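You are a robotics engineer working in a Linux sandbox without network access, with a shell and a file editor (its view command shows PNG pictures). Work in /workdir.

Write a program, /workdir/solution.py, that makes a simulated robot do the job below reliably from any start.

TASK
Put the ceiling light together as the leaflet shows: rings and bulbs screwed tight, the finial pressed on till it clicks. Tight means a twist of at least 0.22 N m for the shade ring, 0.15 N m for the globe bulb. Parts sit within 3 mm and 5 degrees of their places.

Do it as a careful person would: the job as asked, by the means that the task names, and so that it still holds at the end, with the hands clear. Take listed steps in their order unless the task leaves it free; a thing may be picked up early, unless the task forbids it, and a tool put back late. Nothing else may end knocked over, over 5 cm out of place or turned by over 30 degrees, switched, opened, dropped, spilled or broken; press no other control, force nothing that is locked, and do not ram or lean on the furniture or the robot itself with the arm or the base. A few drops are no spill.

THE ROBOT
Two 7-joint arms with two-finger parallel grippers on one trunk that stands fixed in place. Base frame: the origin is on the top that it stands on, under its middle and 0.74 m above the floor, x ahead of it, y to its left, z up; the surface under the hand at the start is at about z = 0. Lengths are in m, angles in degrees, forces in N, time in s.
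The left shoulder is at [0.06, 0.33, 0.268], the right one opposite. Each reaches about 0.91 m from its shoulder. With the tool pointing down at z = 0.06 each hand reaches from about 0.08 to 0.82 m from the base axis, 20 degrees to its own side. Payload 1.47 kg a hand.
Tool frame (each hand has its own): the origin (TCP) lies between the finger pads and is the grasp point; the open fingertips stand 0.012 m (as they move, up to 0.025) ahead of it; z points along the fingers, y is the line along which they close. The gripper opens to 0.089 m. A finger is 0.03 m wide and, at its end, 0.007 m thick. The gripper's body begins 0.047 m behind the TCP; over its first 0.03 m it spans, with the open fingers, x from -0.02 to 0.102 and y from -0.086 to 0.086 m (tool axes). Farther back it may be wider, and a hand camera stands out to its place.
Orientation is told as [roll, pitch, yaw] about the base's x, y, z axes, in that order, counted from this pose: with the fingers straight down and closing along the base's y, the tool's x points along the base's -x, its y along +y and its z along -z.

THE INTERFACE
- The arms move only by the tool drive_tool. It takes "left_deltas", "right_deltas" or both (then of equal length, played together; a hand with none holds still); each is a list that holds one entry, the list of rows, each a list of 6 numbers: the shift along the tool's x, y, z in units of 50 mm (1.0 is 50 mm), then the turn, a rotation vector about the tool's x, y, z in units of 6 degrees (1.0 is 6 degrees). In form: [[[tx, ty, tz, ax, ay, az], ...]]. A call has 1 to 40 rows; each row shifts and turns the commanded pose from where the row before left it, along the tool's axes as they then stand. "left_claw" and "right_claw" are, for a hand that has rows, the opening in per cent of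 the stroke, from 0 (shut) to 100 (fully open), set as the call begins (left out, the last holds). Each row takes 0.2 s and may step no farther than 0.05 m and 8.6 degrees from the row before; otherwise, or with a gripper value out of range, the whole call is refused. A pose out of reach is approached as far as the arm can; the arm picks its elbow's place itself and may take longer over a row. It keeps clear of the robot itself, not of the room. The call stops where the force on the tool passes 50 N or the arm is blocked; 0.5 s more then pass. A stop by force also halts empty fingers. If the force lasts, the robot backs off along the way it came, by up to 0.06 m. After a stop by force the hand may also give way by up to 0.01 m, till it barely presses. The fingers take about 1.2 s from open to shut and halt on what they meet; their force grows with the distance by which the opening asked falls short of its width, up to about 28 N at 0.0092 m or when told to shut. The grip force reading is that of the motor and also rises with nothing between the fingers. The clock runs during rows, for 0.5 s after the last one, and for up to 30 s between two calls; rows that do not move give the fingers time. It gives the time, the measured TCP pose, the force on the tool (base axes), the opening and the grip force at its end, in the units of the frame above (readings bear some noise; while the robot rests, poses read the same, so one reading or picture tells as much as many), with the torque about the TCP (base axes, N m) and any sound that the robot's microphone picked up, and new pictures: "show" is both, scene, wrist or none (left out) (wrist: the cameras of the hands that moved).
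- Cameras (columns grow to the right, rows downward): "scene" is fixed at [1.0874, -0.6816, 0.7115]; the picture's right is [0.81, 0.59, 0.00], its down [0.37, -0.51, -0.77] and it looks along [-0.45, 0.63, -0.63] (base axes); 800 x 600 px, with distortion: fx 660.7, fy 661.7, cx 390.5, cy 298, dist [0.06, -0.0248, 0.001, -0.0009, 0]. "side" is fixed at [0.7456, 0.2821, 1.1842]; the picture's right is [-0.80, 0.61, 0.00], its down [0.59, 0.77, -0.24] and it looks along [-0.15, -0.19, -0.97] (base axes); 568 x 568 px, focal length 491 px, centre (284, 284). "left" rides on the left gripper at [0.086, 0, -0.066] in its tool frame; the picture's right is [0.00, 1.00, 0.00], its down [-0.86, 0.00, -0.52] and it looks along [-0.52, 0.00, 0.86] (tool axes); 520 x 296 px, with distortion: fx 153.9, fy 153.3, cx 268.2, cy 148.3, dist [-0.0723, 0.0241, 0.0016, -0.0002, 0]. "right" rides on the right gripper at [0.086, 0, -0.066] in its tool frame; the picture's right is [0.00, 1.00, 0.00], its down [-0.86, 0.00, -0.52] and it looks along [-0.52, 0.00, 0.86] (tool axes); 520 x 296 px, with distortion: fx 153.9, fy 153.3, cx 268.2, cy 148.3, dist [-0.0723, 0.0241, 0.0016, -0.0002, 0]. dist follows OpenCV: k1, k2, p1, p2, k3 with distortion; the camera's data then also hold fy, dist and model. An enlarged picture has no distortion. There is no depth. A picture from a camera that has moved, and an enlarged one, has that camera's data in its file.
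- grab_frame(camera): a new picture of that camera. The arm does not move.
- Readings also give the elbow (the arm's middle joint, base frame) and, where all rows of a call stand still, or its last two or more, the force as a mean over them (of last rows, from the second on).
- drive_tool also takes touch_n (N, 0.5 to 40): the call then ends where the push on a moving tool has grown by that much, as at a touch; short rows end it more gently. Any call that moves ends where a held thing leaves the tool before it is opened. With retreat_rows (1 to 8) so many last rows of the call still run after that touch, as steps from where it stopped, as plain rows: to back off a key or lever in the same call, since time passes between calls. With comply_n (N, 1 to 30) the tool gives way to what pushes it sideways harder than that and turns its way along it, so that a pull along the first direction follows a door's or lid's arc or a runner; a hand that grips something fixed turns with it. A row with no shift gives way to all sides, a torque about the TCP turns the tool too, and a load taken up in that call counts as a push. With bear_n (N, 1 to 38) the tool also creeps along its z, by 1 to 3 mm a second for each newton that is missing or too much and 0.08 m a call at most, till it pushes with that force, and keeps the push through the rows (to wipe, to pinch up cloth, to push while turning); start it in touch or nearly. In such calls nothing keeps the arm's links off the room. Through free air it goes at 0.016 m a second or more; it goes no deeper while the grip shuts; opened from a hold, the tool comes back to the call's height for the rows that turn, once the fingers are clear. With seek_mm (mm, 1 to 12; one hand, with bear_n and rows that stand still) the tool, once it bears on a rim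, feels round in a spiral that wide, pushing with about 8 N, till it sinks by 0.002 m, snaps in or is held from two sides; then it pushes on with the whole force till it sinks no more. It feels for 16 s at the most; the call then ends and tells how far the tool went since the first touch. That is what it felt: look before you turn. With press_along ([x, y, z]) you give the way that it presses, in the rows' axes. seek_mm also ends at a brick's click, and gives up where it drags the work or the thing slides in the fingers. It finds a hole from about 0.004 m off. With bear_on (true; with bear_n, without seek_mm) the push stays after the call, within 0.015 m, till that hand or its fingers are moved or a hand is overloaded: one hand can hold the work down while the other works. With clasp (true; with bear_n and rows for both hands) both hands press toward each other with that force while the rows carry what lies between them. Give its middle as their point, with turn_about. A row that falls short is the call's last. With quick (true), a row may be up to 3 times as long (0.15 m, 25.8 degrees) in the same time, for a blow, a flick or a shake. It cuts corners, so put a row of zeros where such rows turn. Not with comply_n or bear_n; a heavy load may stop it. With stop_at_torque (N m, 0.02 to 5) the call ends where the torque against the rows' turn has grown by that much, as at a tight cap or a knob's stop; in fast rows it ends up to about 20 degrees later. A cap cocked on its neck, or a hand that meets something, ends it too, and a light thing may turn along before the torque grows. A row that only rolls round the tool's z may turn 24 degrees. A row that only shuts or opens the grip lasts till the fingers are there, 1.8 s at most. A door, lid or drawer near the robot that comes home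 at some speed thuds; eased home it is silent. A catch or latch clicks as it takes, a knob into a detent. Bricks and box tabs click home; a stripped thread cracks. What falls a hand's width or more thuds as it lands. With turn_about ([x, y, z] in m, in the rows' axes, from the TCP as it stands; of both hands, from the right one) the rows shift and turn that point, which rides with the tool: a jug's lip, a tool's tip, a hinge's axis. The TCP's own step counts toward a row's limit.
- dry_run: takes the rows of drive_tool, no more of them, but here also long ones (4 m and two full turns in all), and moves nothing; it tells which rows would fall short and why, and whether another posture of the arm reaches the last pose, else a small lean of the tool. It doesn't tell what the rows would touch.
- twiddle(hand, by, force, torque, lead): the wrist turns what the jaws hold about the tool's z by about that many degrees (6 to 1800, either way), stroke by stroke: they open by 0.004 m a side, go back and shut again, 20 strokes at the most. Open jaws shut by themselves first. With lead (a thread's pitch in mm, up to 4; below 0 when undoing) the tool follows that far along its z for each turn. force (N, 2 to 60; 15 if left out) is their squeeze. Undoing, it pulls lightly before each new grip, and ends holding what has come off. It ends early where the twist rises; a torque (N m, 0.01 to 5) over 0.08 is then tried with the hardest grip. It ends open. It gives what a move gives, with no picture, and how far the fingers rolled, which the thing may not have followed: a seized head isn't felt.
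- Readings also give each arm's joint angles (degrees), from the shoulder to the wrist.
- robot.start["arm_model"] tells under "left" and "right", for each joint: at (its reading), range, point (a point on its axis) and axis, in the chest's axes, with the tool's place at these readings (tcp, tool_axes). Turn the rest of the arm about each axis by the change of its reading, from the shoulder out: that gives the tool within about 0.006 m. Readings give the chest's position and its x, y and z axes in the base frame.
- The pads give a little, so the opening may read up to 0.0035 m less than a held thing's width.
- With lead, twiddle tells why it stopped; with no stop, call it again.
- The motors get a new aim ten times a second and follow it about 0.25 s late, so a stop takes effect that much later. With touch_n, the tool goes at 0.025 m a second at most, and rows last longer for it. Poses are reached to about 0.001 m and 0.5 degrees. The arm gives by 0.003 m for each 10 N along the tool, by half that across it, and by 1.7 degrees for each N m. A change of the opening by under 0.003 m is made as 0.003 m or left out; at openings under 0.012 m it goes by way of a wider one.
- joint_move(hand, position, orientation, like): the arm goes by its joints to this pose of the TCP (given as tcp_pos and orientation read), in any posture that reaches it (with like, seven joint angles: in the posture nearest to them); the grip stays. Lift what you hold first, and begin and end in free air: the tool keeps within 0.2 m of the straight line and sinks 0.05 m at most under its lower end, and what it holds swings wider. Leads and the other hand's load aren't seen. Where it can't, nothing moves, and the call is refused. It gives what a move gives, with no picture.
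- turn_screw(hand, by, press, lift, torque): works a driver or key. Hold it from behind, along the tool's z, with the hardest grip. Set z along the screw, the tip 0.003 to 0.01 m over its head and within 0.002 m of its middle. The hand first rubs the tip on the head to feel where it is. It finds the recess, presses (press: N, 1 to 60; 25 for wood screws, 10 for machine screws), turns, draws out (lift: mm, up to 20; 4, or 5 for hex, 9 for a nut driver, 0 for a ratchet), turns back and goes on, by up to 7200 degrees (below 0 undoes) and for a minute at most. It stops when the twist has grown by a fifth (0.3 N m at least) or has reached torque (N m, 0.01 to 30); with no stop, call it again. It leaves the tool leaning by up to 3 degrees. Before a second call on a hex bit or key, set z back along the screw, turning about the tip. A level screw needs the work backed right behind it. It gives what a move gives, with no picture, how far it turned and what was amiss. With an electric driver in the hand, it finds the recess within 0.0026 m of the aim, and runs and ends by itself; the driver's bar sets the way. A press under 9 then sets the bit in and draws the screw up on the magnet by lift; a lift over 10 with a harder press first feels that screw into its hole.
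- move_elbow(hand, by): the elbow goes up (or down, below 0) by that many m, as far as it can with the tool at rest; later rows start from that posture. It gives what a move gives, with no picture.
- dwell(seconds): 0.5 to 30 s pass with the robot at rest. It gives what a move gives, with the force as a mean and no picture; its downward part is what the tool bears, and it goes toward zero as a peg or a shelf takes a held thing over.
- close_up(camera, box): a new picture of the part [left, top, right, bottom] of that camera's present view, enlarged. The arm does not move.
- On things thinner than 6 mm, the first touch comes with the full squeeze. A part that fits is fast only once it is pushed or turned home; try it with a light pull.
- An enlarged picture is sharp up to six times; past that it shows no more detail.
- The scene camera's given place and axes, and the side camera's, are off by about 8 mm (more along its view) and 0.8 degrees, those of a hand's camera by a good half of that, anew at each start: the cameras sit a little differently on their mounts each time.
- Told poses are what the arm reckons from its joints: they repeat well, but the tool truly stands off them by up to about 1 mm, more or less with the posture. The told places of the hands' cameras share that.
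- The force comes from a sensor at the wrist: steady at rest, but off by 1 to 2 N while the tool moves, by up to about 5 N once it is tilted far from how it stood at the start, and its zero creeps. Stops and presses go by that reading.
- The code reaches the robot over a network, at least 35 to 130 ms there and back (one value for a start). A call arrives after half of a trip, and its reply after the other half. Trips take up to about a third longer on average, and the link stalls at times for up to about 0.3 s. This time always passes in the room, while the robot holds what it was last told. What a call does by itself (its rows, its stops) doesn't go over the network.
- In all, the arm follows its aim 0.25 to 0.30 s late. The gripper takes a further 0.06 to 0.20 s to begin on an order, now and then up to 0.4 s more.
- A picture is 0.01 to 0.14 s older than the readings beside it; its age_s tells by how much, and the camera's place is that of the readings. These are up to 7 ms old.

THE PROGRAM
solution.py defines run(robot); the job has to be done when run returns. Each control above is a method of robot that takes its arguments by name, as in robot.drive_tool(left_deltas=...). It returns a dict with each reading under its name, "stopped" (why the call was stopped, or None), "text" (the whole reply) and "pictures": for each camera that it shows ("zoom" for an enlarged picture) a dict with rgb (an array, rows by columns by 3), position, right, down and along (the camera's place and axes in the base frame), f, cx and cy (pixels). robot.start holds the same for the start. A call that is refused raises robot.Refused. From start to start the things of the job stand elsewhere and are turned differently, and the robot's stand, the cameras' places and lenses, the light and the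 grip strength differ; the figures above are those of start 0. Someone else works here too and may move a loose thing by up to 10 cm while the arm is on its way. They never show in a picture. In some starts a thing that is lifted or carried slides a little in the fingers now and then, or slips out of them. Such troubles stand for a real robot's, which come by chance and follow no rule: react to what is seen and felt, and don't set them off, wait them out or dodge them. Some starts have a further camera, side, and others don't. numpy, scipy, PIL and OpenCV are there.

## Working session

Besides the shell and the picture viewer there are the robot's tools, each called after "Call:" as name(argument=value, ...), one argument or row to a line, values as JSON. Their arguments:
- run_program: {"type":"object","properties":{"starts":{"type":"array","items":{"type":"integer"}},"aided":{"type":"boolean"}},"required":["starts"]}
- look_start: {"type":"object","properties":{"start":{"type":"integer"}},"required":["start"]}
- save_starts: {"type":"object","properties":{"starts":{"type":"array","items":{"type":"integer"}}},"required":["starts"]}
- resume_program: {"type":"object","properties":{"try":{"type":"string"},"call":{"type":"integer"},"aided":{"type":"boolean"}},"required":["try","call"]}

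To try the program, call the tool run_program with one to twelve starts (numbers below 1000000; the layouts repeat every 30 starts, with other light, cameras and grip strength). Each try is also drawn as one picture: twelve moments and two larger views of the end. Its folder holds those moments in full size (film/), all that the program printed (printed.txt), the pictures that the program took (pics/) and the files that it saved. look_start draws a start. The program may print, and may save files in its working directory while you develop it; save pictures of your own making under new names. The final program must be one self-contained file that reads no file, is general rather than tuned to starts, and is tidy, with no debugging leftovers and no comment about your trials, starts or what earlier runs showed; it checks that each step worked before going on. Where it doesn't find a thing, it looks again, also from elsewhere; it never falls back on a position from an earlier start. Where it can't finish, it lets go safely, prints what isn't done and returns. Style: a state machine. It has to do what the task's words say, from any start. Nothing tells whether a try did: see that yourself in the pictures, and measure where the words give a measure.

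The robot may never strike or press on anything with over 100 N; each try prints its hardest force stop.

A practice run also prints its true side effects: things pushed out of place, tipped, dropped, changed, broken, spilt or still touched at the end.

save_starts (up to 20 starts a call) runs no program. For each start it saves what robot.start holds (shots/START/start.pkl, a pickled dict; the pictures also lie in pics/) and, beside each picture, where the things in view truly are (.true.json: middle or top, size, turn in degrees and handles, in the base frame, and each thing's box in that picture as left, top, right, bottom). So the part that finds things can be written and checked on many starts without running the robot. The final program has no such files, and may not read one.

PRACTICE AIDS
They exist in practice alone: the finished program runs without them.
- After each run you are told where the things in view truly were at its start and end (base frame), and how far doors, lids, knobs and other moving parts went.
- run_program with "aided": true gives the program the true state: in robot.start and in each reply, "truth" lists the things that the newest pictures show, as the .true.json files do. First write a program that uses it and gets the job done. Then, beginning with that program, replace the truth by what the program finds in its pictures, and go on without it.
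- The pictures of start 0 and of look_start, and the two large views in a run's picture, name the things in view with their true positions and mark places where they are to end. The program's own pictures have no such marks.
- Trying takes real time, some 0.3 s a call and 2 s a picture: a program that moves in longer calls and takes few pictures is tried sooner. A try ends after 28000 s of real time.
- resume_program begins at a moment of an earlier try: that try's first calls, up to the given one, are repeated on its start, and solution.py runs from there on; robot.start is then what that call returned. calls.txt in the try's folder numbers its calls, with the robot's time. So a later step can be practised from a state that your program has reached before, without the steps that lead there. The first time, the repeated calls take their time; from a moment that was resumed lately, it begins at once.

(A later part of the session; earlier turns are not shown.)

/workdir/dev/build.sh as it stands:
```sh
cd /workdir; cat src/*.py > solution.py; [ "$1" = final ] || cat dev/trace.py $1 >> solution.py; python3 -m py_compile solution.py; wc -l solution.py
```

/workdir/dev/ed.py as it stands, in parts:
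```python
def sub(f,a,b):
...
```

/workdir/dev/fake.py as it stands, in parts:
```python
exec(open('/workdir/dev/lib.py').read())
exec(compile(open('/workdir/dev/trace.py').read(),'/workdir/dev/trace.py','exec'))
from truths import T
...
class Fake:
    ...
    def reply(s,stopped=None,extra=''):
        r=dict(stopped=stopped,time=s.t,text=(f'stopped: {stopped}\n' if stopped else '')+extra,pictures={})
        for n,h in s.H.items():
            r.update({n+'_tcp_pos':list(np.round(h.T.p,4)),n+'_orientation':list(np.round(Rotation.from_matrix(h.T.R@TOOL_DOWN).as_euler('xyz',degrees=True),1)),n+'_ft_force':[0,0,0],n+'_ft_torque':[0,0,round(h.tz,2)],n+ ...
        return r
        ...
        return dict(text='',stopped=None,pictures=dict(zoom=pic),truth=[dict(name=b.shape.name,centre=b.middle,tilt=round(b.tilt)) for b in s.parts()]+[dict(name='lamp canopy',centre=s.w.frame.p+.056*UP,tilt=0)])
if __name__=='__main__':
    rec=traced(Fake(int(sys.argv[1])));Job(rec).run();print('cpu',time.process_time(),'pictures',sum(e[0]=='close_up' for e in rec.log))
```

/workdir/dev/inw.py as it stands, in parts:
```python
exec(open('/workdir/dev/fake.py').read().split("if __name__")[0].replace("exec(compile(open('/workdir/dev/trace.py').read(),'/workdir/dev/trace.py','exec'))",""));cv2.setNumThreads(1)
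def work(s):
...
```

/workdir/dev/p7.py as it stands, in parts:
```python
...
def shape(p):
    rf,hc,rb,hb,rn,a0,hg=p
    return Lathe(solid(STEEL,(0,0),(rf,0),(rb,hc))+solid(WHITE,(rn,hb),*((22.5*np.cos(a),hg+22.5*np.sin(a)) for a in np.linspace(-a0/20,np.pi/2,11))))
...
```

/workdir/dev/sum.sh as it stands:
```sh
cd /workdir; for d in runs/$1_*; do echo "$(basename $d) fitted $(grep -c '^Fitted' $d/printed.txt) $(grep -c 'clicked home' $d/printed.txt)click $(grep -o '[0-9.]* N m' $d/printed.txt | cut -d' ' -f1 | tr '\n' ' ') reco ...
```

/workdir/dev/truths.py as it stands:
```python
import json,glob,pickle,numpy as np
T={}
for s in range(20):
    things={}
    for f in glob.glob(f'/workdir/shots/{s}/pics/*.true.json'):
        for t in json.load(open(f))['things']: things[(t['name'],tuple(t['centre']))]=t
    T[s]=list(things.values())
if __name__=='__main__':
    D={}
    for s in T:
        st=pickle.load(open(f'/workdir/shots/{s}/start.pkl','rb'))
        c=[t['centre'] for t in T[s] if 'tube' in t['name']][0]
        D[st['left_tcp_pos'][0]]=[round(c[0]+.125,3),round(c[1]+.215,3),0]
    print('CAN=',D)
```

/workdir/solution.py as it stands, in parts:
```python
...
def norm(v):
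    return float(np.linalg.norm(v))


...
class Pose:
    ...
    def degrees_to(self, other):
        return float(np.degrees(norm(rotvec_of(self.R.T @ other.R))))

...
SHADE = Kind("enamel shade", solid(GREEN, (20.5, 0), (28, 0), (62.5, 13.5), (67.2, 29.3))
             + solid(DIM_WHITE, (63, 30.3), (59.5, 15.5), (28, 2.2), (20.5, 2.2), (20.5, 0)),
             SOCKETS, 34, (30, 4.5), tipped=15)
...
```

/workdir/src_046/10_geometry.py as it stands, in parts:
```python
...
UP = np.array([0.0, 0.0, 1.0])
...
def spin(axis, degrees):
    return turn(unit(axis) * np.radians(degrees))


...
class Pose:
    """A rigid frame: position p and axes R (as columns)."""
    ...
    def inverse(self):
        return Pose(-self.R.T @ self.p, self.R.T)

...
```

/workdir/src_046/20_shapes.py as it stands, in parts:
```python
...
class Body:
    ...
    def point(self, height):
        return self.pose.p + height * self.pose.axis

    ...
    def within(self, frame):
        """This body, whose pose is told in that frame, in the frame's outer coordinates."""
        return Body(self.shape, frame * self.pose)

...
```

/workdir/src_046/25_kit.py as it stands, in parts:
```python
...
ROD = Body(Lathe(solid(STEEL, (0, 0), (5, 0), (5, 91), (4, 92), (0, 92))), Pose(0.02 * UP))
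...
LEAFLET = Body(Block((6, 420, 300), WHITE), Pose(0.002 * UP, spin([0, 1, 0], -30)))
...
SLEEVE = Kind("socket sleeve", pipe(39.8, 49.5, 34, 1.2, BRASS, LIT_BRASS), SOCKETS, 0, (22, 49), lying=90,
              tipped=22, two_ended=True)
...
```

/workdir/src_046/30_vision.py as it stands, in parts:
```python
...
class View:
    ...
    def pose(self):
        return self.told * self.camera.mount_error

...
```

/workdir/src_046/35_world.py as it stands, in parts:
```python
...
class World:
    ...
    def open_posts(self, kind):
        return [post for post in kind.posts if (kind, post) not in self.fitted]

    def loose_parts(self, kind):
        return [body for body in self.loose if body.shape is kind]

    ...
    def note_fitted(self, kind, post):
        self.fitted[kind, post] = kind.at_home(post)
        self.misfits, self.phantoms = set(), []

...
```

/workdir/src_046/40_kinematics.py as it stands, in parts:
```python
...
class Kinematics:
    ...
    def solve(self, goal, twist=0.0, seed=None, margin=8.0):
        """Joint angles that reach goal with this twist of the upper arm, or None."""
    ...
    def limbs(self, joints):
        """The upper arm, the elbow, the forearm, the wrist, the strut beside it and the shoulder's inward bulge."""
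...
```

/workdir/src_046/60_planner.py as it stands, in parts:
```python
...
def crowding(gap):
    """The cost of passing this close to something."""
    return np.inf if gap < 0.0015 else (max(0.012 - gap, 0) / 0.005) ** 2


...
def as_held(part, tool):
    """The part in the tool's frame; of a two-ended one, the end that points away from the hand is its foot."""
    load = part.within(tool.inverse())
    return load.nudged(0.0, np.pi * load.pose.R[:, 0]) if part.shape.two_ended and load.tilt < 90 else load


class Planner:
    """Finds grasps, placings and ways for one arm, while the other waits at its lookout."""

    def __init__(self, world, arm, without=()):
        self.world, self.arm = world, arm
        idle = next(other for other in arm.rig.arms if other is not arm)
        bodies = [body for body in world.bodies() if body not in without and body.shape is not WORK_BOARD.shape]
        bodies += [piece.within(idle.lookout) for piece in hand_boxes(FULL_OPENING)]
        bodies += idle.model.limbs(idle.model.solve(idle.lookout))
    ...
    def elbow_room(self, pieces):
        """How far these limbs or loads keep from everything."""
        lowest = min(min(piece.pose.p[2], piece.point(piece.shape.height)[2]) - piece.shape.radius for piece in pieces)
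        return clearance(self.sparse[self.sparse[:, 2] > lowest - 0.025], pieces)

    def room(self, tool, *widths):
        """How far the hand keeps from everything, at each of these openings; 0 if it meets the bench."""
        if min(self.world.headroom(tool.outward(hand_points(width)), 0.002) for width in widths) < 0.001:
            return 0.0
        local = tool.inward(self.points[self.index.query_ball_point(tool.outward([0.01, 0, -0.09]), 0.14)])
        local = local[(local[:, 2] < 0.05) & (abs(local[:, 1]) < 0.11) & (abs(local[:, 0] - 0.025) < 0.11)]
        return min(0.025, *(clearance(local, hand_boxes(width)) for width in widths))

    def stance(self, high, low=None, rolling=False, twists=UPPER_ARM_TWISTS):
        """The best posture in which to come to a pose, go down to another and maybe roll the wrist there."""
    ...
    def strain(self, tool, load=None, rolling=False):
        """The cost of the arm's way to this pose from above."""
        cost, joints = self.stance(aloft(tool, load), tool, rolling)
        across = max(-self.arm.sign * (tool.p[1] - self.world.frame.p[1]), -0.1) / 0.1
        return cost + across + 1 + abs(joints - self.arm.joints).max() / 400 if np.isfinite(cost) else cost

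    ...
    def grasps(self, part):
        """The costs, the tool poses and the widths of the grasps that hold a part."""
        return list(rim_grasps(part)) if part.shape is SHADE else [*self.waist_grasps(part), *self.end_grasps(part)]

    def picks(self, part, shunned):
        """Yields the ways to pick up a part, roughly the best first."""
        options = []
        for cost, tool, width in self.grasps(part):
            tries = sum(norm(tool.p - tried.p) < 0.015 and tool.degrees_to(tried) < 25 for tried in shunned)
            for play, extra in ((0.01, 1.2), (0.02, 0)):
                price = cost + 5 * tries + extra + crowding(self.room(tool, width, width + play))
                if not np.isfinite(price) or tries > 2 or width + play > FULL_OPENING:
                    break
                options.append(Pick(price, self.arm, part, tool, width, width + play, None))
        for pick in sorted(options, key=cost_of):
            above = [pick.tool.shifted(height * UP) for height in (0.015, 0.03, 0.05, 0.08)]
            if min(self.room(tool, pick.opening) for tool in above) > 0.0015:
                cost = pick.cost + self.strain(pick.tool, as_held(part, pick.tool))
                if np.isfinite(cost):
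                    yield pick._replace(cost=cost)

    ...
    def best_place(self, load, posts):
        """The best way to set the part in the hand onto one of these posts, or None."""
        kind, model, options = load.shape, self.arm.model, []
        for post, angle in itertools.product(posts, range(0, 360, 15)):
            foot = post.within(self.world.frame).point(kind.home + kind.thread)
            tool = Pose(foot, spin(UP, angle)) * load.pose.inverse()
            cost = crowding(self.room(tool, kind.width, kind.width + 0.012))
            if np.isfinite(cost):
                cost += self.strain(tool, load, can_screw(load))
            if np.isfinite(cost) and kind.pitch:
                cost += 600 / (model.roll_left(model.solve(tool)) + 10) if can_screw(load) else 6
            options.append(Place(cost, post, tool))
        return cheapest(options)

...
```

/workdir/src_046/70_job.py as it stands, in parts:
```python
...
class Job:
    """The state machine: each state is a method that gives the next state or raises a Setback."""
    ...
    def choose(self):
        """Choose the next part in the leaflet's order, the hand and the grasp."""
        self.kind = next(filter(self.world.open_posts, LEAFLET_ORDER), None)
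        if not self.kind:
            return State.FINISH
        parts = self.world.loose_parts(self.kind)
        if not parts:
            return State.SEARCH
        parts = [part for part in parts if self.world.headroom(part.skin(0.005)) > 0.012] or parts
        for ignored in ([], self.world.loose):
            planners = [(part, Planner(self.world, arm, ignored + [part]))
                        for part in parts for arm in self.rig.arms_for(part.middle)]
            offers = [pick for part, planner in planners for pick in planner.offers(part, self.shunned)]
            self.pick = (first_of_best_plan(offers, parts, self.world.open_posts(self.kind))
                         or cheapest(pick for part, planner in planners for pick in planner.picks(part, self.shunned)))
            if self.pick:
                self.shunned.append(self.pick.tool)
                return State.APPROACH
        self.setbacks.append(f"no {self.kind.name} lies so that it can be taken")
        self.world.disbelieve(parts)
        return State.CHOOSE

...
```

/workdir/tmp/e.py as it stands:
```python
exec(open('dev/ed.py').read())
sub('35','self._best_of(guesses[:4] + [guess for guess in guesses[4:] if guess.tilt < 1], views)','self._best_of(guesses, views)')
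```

```bash
cd /workdir; cat > dev/t253.py <<'E'
exec(open('/workdir/dev/fake.py').read().split("if __name__")[0].replace("exec(compile(open('/workdir/dev/trace.py').read(),'/workdir/dev/trace.py','exec'))",""));cv2.setNumThreads(1)
T[253]=T[13]
def setup(dx=0,dy=0):
    f=Fake(253);w=f.w;j=Job(f);j.world=w;R=j.rig.readings=dict(j.rig.readings)
    w.leaflet=[LEAFLET.within(Pose([.225+dx,.065+dy,0],spin(UP,3))*Pose([.092,0,0]))]
    for a in j.rig.arms: R[a.side+'_joint angles']=Planner(w,a).stance(a.lookout).joints
    for b in w.loose_parts(SLEEVE): w.loose.remove(b);w.note_fitted(SLEEVE,w.open_posts(SLEEVE)[0])
    return j,w,R
if __name__=='__main__':
  for dx in (0,.004,.008,-.004):
    j,w,R=setup(dx);j.choose();p=j.pick;print(dx,w.frame.p,w.leaflet[0].middle,p.arm.side,p.cost,p.post is not None,p.tool.p)
    load=as_held(p.part,p.tool);w.loose.remove(p.part)
    for arm in j.rig.arms:
        P=Planner(w,arm);o=[]
        for a in range(0,360,30):
            tool=Pose(ROD.within(w.frame).point(0),spin(UP,a))*load.pose.inverse()
            q=arm.model.solve(tool);o.append(f"{P.room(tool,.0175,.03)*1000:.0f}/{P.strain(tool,load):.1f}/{-1 if q is None else P.elbow_room(arm.model.limbs(q))*1000:.0f}")
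        print('  ',arm.side,*o)
E
export OMP_NUM_THREADS=1; python dev/t253.py; ls runs/046_start253/pics | sed -n 1,6p; cat runs/046_start253/pics/133_zoom.json | head -c 900
```

```text
0 [0.55 0.13 0.01] [0.24 0.07 0.13] right 3.9418944463262555 True [ 0.43 -0.08  0.09]
   left 4/1.3/42 4/1.2/42 4/1.2/42 4/1.1/42 4/1.1/42 4/1.1/42 4/1.1/42 4/1.2/42 4/inf/-1 4/1.5/42 4/1.5/42 4/1.4/42
   right 4/1.2/85 4/1.2/85 4/1.2/85 4/1.2/85 4/1.2/85 4/1.3/85 4/1.4/85 4/1.5/85 4/1.5/85 4/1.6/85 4/inf/-1 4/1.2/85
0.004 [0.55 0.13 0.01] [0.25 0.07 0.13] right 3.9418944463262555 True [ 0.43 -0.08  0.09]
   left 4/1.3/45 4/1.2/45 4/1.2/45 4/1.1/45 4/1.1/45 4/1.1/45 4/1.1/45 4/1.2/45 4/inf/-1 4/1.5/45 4/1.5/45 4/1.4/45
   right 4/1.2/88 4/1.2/88 4/1.2/88 4/1.2/88 4/1.2/88 4/1.3/88 4/1.4/88 4/1.5/88 4/1.5/88 4/1.6/88 4/inf/-1 4/1.2/88
0.008 [0.55 0.13 0.01] [0.25 0.07 0.13] right 3.9418944463262555 True [ 0.43 -0.08  0.09]
   left 4/1.3/48 4/1.2/48 4/1.2/48 4/1.1/48 4/1.1/48 4/1.1/48 4/1.1/48 4/1.2/48 4/inf/-1 4/1.5/48 4/1.5/48 4/1.4/48
   right 4/1.2/90 4/1.2/90 4/1.2/90 4/1.2/90 4/1.2/90 4/1.3/90 4/1.4/90 4/1.5/90 4/1.5/90 4/1.6/90 4/inf/-1 4/1.2/90
-0.004 [0.55 0.13 0.01] [0.24 0.07 0.13] right 3.9418944463262555 True [ 0.43 -0.08  0.09]
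   left 4/1.3/39 4/1.2/39 4/1.2/39 4/1.1/39 4/1.1/39 4/1.1/39 4/1.1/39 4/1.2/39 4/inf/-1 4/1.5/39 4/1.5/39 4/1.4/39
   right 4/1.2/83 4/1.2/83 4/1.2/83 4/1.2/83 4/1.2/83 4/1.3/83 4/1.4/83 4/1.5/83 4/1.5/83 4/1.6/83 4/inf/-1 4/1.2/83
000_left.json
000_left.png
000_right.json
000_right.png
000_scene.json
000_scene.png
{"position": [0.3415, -0.1054, 0.3086], "right": [-0.2611, 0.9653, 0.0026], "down": [0.8257, 0.2219, 0.5187], "along": [0.5, 0.1376, -0.855], "f": 320.7, "cx": 259.3, "cy": 77.3, "age_s": 0.048}
```

```bash
cd /workdir; python - <<'E'
exec(open('dev/ed.py').read())
sub('60','class Planner:','''def centred(load):
    """The load with its waist midway between the pads, where they hold it whatever a camera makes of it."""
    return load if load.shape is SHADE else load.within(Pose([0, -load.point(load.shape.waist)[1], 0]))


class Planner:''')
sub('60','tool = Pose(foot, spin(UP, angle)) * load.pose.inverse()','tool = Pose(foot, spin(UP, angle)) * centred(load).pose.inverse()')
sub('60',('        """Yields the ways to pick up a part, roughly','                if not np.isfinite(price)'),
'''        """Yields the ways to pick up a part, roughly the best first. Grasps and arms that have failed cost more."""
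        options, failed = [], [pick.tool for pick in shunned if pick.arm is self.arm]
        for cost, tool, width in self.grasps(part):
            tries = sum(norm(tool.p - tried.p) < 0.015 and tool.degrees_to(tried) < 25 for tried in failed)
            for play, extra in ((0.01, 1.2), (0.02, 0)):
                price = cost + 5 * tries + (len(failed) / 2) ** 2 + extra + crowding(self.room(tool, width, width + play))
''')
sub('60','''            for play, extra in ((0.01, 1.2), (0.02, 0)):
                price = cost + 5 * tries + (len(failed) / 2) ** 2 + extra + crowding''','''            cost += 5 * tries + (len(failed) / 2) ** 2
            for play, extra in ((0.01, 1.2), (0.02, 0)):
                price = cost + extra + crowding''')
sub('70','self.shunned.append(self.pick.tool)','self.shunned.append(self.pick)')
E
awk 'length>120{print FILENAME": "FNR}' src/*.py; grep -n "def picks" -A20 src/60_planner.py; grep -n "shunned" dev/trace.py src/70_job.py; grep -n "def first_of_best_plan" -A8 src/60_planner.py; sh dev/build.sh
```

```text
166:    def picks(self, part, shunned):
167-        """Yields the ways to pick up a part, roughly the best first. Grasps and arms that have failed cost more."""
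168-        options, failed = [], [pick.tool for pick in shunned if pick.arm is self.arm]
169-        for cost, tool, width in self.grasps(part):
170-            tries = sum(norm(tool.p - tried.p) < 0.015 and tool.degrees_to(tried) < 25 for tried in failed)
171-            cost += 5 * tries + (len(failed) / 2) ** 2
172-            for play, extra in ((0.01, 1.2), (0.02, 0)):
173-                price = cost + extra + crowding(self.room(tool, width, width + play))
174-                if not np.isfinite(price) or tries > 2 or width + play > FULL_OPENING:
175-                    break
176-                options.append(Pick(price, self.arm, part, tool, width, width + play, None))
177-        for pick in sorted(options, key=cost_of):
178-            above = [pick.tool.shifted(height * UP) for height in (0.015, 0.03, 0.05, 0.08)]
179-            if min(self.room(tool, pick.opening) for tool in above) > 0.0015:
180-                cost = pick.cost + self.strain(pick.tool, as_held(part, pick.tool))
181-                if np.isfinite(cost):
182-                    yield pick._replace(cost=cost)
183-
184-    def offers(self, part, shunned):
185-        """Yields good ways to pick up a part, each with a post and with the cost of fitting it there."""
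186-        posts, places = self.world.posts_for(part), {}
src/70_job.py:39:        self.setbacks, self.shunned = [], []
src/70_job.py:242:            offers = [pick for part, planner in planners for pick in planner.offers(part, self.shunned)]
src/70_job.py:244:                         or cheapest(pick for part, planner in planners for pick in planner.picks(part, self.shunned)))
src/70_job.py:246:                self.shunned.append(self.pick)
src/70_job.py:440:                self.setbacks, self.shunned = [], []
281:def first_of_best_plan(offers, parts, posts):
282-    """Share the posts out among the parts at the least cost, and give the easiest pick of that plan."""
283-    best = {(part, post): cheapest(pick for pick in offers if pick.part is part and pick.post is post)
284-            for part in parts for post in posts}
285-    plans = [[best[pair] for pair in zip(parts, order)] for order in itertools.permutations(posts)]
286-    return cheapest(min(plans, key=lambda plan: sum(pick.cost if pick else 100 for pick in plan)))
287-
288-
289-def cost_of(option):
2014 solution.py
```

Call:
run_program(
  starts=[253],
  aided=true,
)

```text
start 253: the program ran to its end; ended at 1011 s after 582 calls; force stops 0; side effects: none; picture: runs/048_start253/film.png
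truly, at the start (base frame, m): socket sleeve middle [0.714, -0.077, 0.029], turned -11.0 degrees; enamel shade middle [0.658, -0.301, 0.028], turned -143.0 degrees; socket sleeve middle [0.588, -0.085, 0.029], turned 90.0 degrees; enamel shade middle [0.446, -0.32, 0.025], turned -133.0 degrees; socket sleeve middle [0.506, -0.085, 0.029], turned 90.0 degrees; enamel shade middle [0.457, 0.546, 0.028], turned 75.0 degrees; stem tube middle [0.425, -0.085, 0.053], turned 90.0 degrees; shade ring middle [0.595, 0.425, 0.02], turned 90.0 degrees; shade ring middle [0.61, 0.563, 0.02], turned -18.0 degrees; shade ring middle [0.68, 0.425, 0.02], turned 90.0 degrees; globe bulb middle [0.665, 0.335, 0.05], turned 90.0 degrees; globe bulb middle [0.565, 0.335, 0.05], turned 90.0 degrees; globe bulb middle [0.338, 0.317, 0.019], turned -164.0 degrees; finial middle [0.679, 0.555, 0.023], turned -138.0 degrees; drop cloth middle [0.222, 0.69, 0.025], its own corners [[0.142, 0.787, 0.007], [0.189, 0.693, 0.001], [0.14, 0.612, 0.04], [0.304, 0.686, 0.003]], 16% lying open; light leaflet middle [0.225, 0.065, 0.133], turned 93.0 degrees
truly, at the end (base frame, m): socket sleeve middle [0.603, 0.206, 0.049], turned 30.0 degrees; enamel shade middle [0.589, 0.043, 0.081], turned -103.0 degrees; socket sleeve middle [0.588, 0.044, 0.049], turned 99.0 degrees; enamel shade middle [0.456, 0.137, 0.081], turned -108.0 degrees; socket sleeve middle [0.455, 0.137, 0.049], turned 85.0 degrees; enamel shade middle [0.602, 0.206, 0.081], turned 174.0 degrees; stem tube middle [0.548, 0.13, 0.073], turned 47.0 degrees; shade ring middle [0.455, 0.138, 0.077], turned 76.0 degrees; shade ring middle [0.588, 0.044, 0.077], turned 120.0 degrees; shade ring middle [0.603, 0.206, 0.077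], turned 136.0 degrees; globe bulb middle [0.455, 0.138, 0.109], turned -143.0 degrees; globe bulb middle [0.603, 0.206, 0.109], turned -129.0 degrees; globe bulb middle [0.588, 0.044, 0.109], turned 80.0 degrees; finial middle [0.549, 0.129, 0.131], turned 108.0 degrees; drop cloth middle [0.222, 0.69, 0.025], its own corners [[0.142, 0.787, 0.007], [0.189, 0.693, 0.001], [0.14, 0.612, 0.04], [0.304, 0.686, 0.003]], 16% lying open; lamp canopy middle [0.549, 0.129, 0.068], turned 85.0 degrees
```

```bash
cd /workdir; grep -A8 "PICK stem" runs/048_start253/printed.txt | head -60; sh dev/sum.sh 048
```

```text
== PICK stem tube right [425.1 -85.5  53. ] tilt 0 cost 3.9 lean 0>0 yaw 15 open 0.038
 [189s #119] approach
   follow at [424.9 -82.8  53. ] err [-0.1  2.2  0. ] tilt 0.0/0 sup 0.87
   follow at [424.9 -82.5  53. ] err [-0.1  2.5 -0. ] tilt 0.0/0 sup 0.87
 [198s #127] grasp
 [206s #130] carry
   load [-0.3  3.3 13.3] slant 1.3 w 0.0167 at [424.2 -79.5 210.7] err [ 0.2  3.5 -1.3] tilt 1.2/0 sup 0.90
   register 0.79 yaw -0.1 at [550.9 132.3  68.2] err [0.9 2.3 0.2] tilt 0.0/0
   load [ 1.9  3.4 11.5] slant 2.2 w 0.0167 at [547.2 132.8 187.4] err [0.2 2.8 0.4] tilt 1.1/1 sup 0.46
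048_start253 fitted 14 1click 0.43 0.45 0.44 0.24 0.23 0.23  recov 1 The light is put together.
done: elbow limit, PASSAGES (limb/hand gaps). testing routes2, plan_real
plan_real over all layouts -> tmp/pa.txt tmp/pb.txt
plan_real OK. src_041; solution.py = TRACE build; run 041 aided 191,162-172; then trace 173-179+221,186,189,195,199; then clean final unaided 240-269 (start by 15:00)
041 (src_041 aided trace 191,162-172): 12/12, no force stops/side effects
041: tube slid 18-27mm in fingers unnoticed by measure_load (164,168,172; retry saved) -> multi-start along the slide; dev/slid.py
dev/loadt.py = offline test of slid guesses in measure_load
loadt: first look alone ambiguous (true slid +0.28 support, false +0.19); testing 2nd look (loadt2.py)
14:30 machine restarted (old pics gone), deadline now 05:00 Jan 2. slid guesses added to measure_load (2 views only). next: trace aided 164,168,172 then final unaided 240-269
042 (aided trace 164,168,172,173 with slid guesses): 4/4, no side effects
src_043 = FROZEN clean final (c0f9c16e); unaided batches: 043 = 240-249, then 250-259, 260-269
src_046 = FROZEN clean final (c0f47320); unaided batches: 046 = 250-259, 047 = 260-269, 048 = 270-279
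046 (src_046 clean unaided 250-259): 9/10; FAIL 253 (layout 13, lamp y=.13): 'stem tube couldn't be fitted as it was held' loop; investigating (dev/seq.py RUN a b -> tmp/a.png)
253: loop pick tube -> carry finds no best_place -> set_aside x16 (planner accepts before grasp, rejects after). dev/t253.py
fix: centred(load) in best_place (rod 4mm from fingers; y error>2.3mm kills all places), failed arm costs more. solution.py = TRACE build; run 047 aided 253 (REBUILD final after)
```

```bash
cd /workdir; sh dev/build.sh final; grep -c "development trace" solution.py; awk 'length>120' solution.py | wc -l; wc -l solution.py; md5sum solution.py; diff -r src src_046
```

```text
1938 solution.py
0
0
1938 solution.py
2b0c01d195e64e1dfbd1431e88788e21  solution.py
diff -r src/60_planner.py src_046/60_planner.py
72,76d71
< def centred(load):
<     """The load with its waist midway between the pads, where they hold it whatever a camera makes of it."""
<     return load if load.shape is SHADE else load.within(Pose([0, -load.point(load.shape.waist)[1], 0]))
< 
< 
167,168c162,163
<         """Yields the ways to pick up a part, roughly the best first. Grasps and arms that have failed cost more."""
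<         options, failed = [], [pick.tool for pick in shunned if pick.arm is self.arm]
---
>         """Yields the ways to pick up a part, roughly the best first."""
>         options = []
170,171c165
<             tries = sum(norm(tool.p - tried.p) < 0.015 and tool.degrees_to(tried) < 25 for tried in failed)
<             cost += 5 * tries + (len(failed) / 2) ** 2
---
>             tries = sum(norm(tool.p - tried.p) < 0.015 and tool.degrees_to(tried) < 25 for tried in shunned)
173c167
<                 price = cost + extra + crowding(self.room(tool, width, width + play))
---
>                 price = cost + 5 * tries + extra + crowding(self.room(tool, width, width + play))
202c196
<             tool = Pose(foot, spin(UP, angle)) * centred(load).pose.inverse()
---
>             tool = Pose(foot, spin(UP, angle)) * load.pose.inverse()
diff -r src/70_job.py src_046/70_job.py
246c246
<                 self.shunned.append(self.pick)
---
>                 self.shunned.append(self.pick.tool)
```

```bash
cd /workdir; cp -r src src_049; cp solution.py src_049_solution.py
```

```text
(no output)
```

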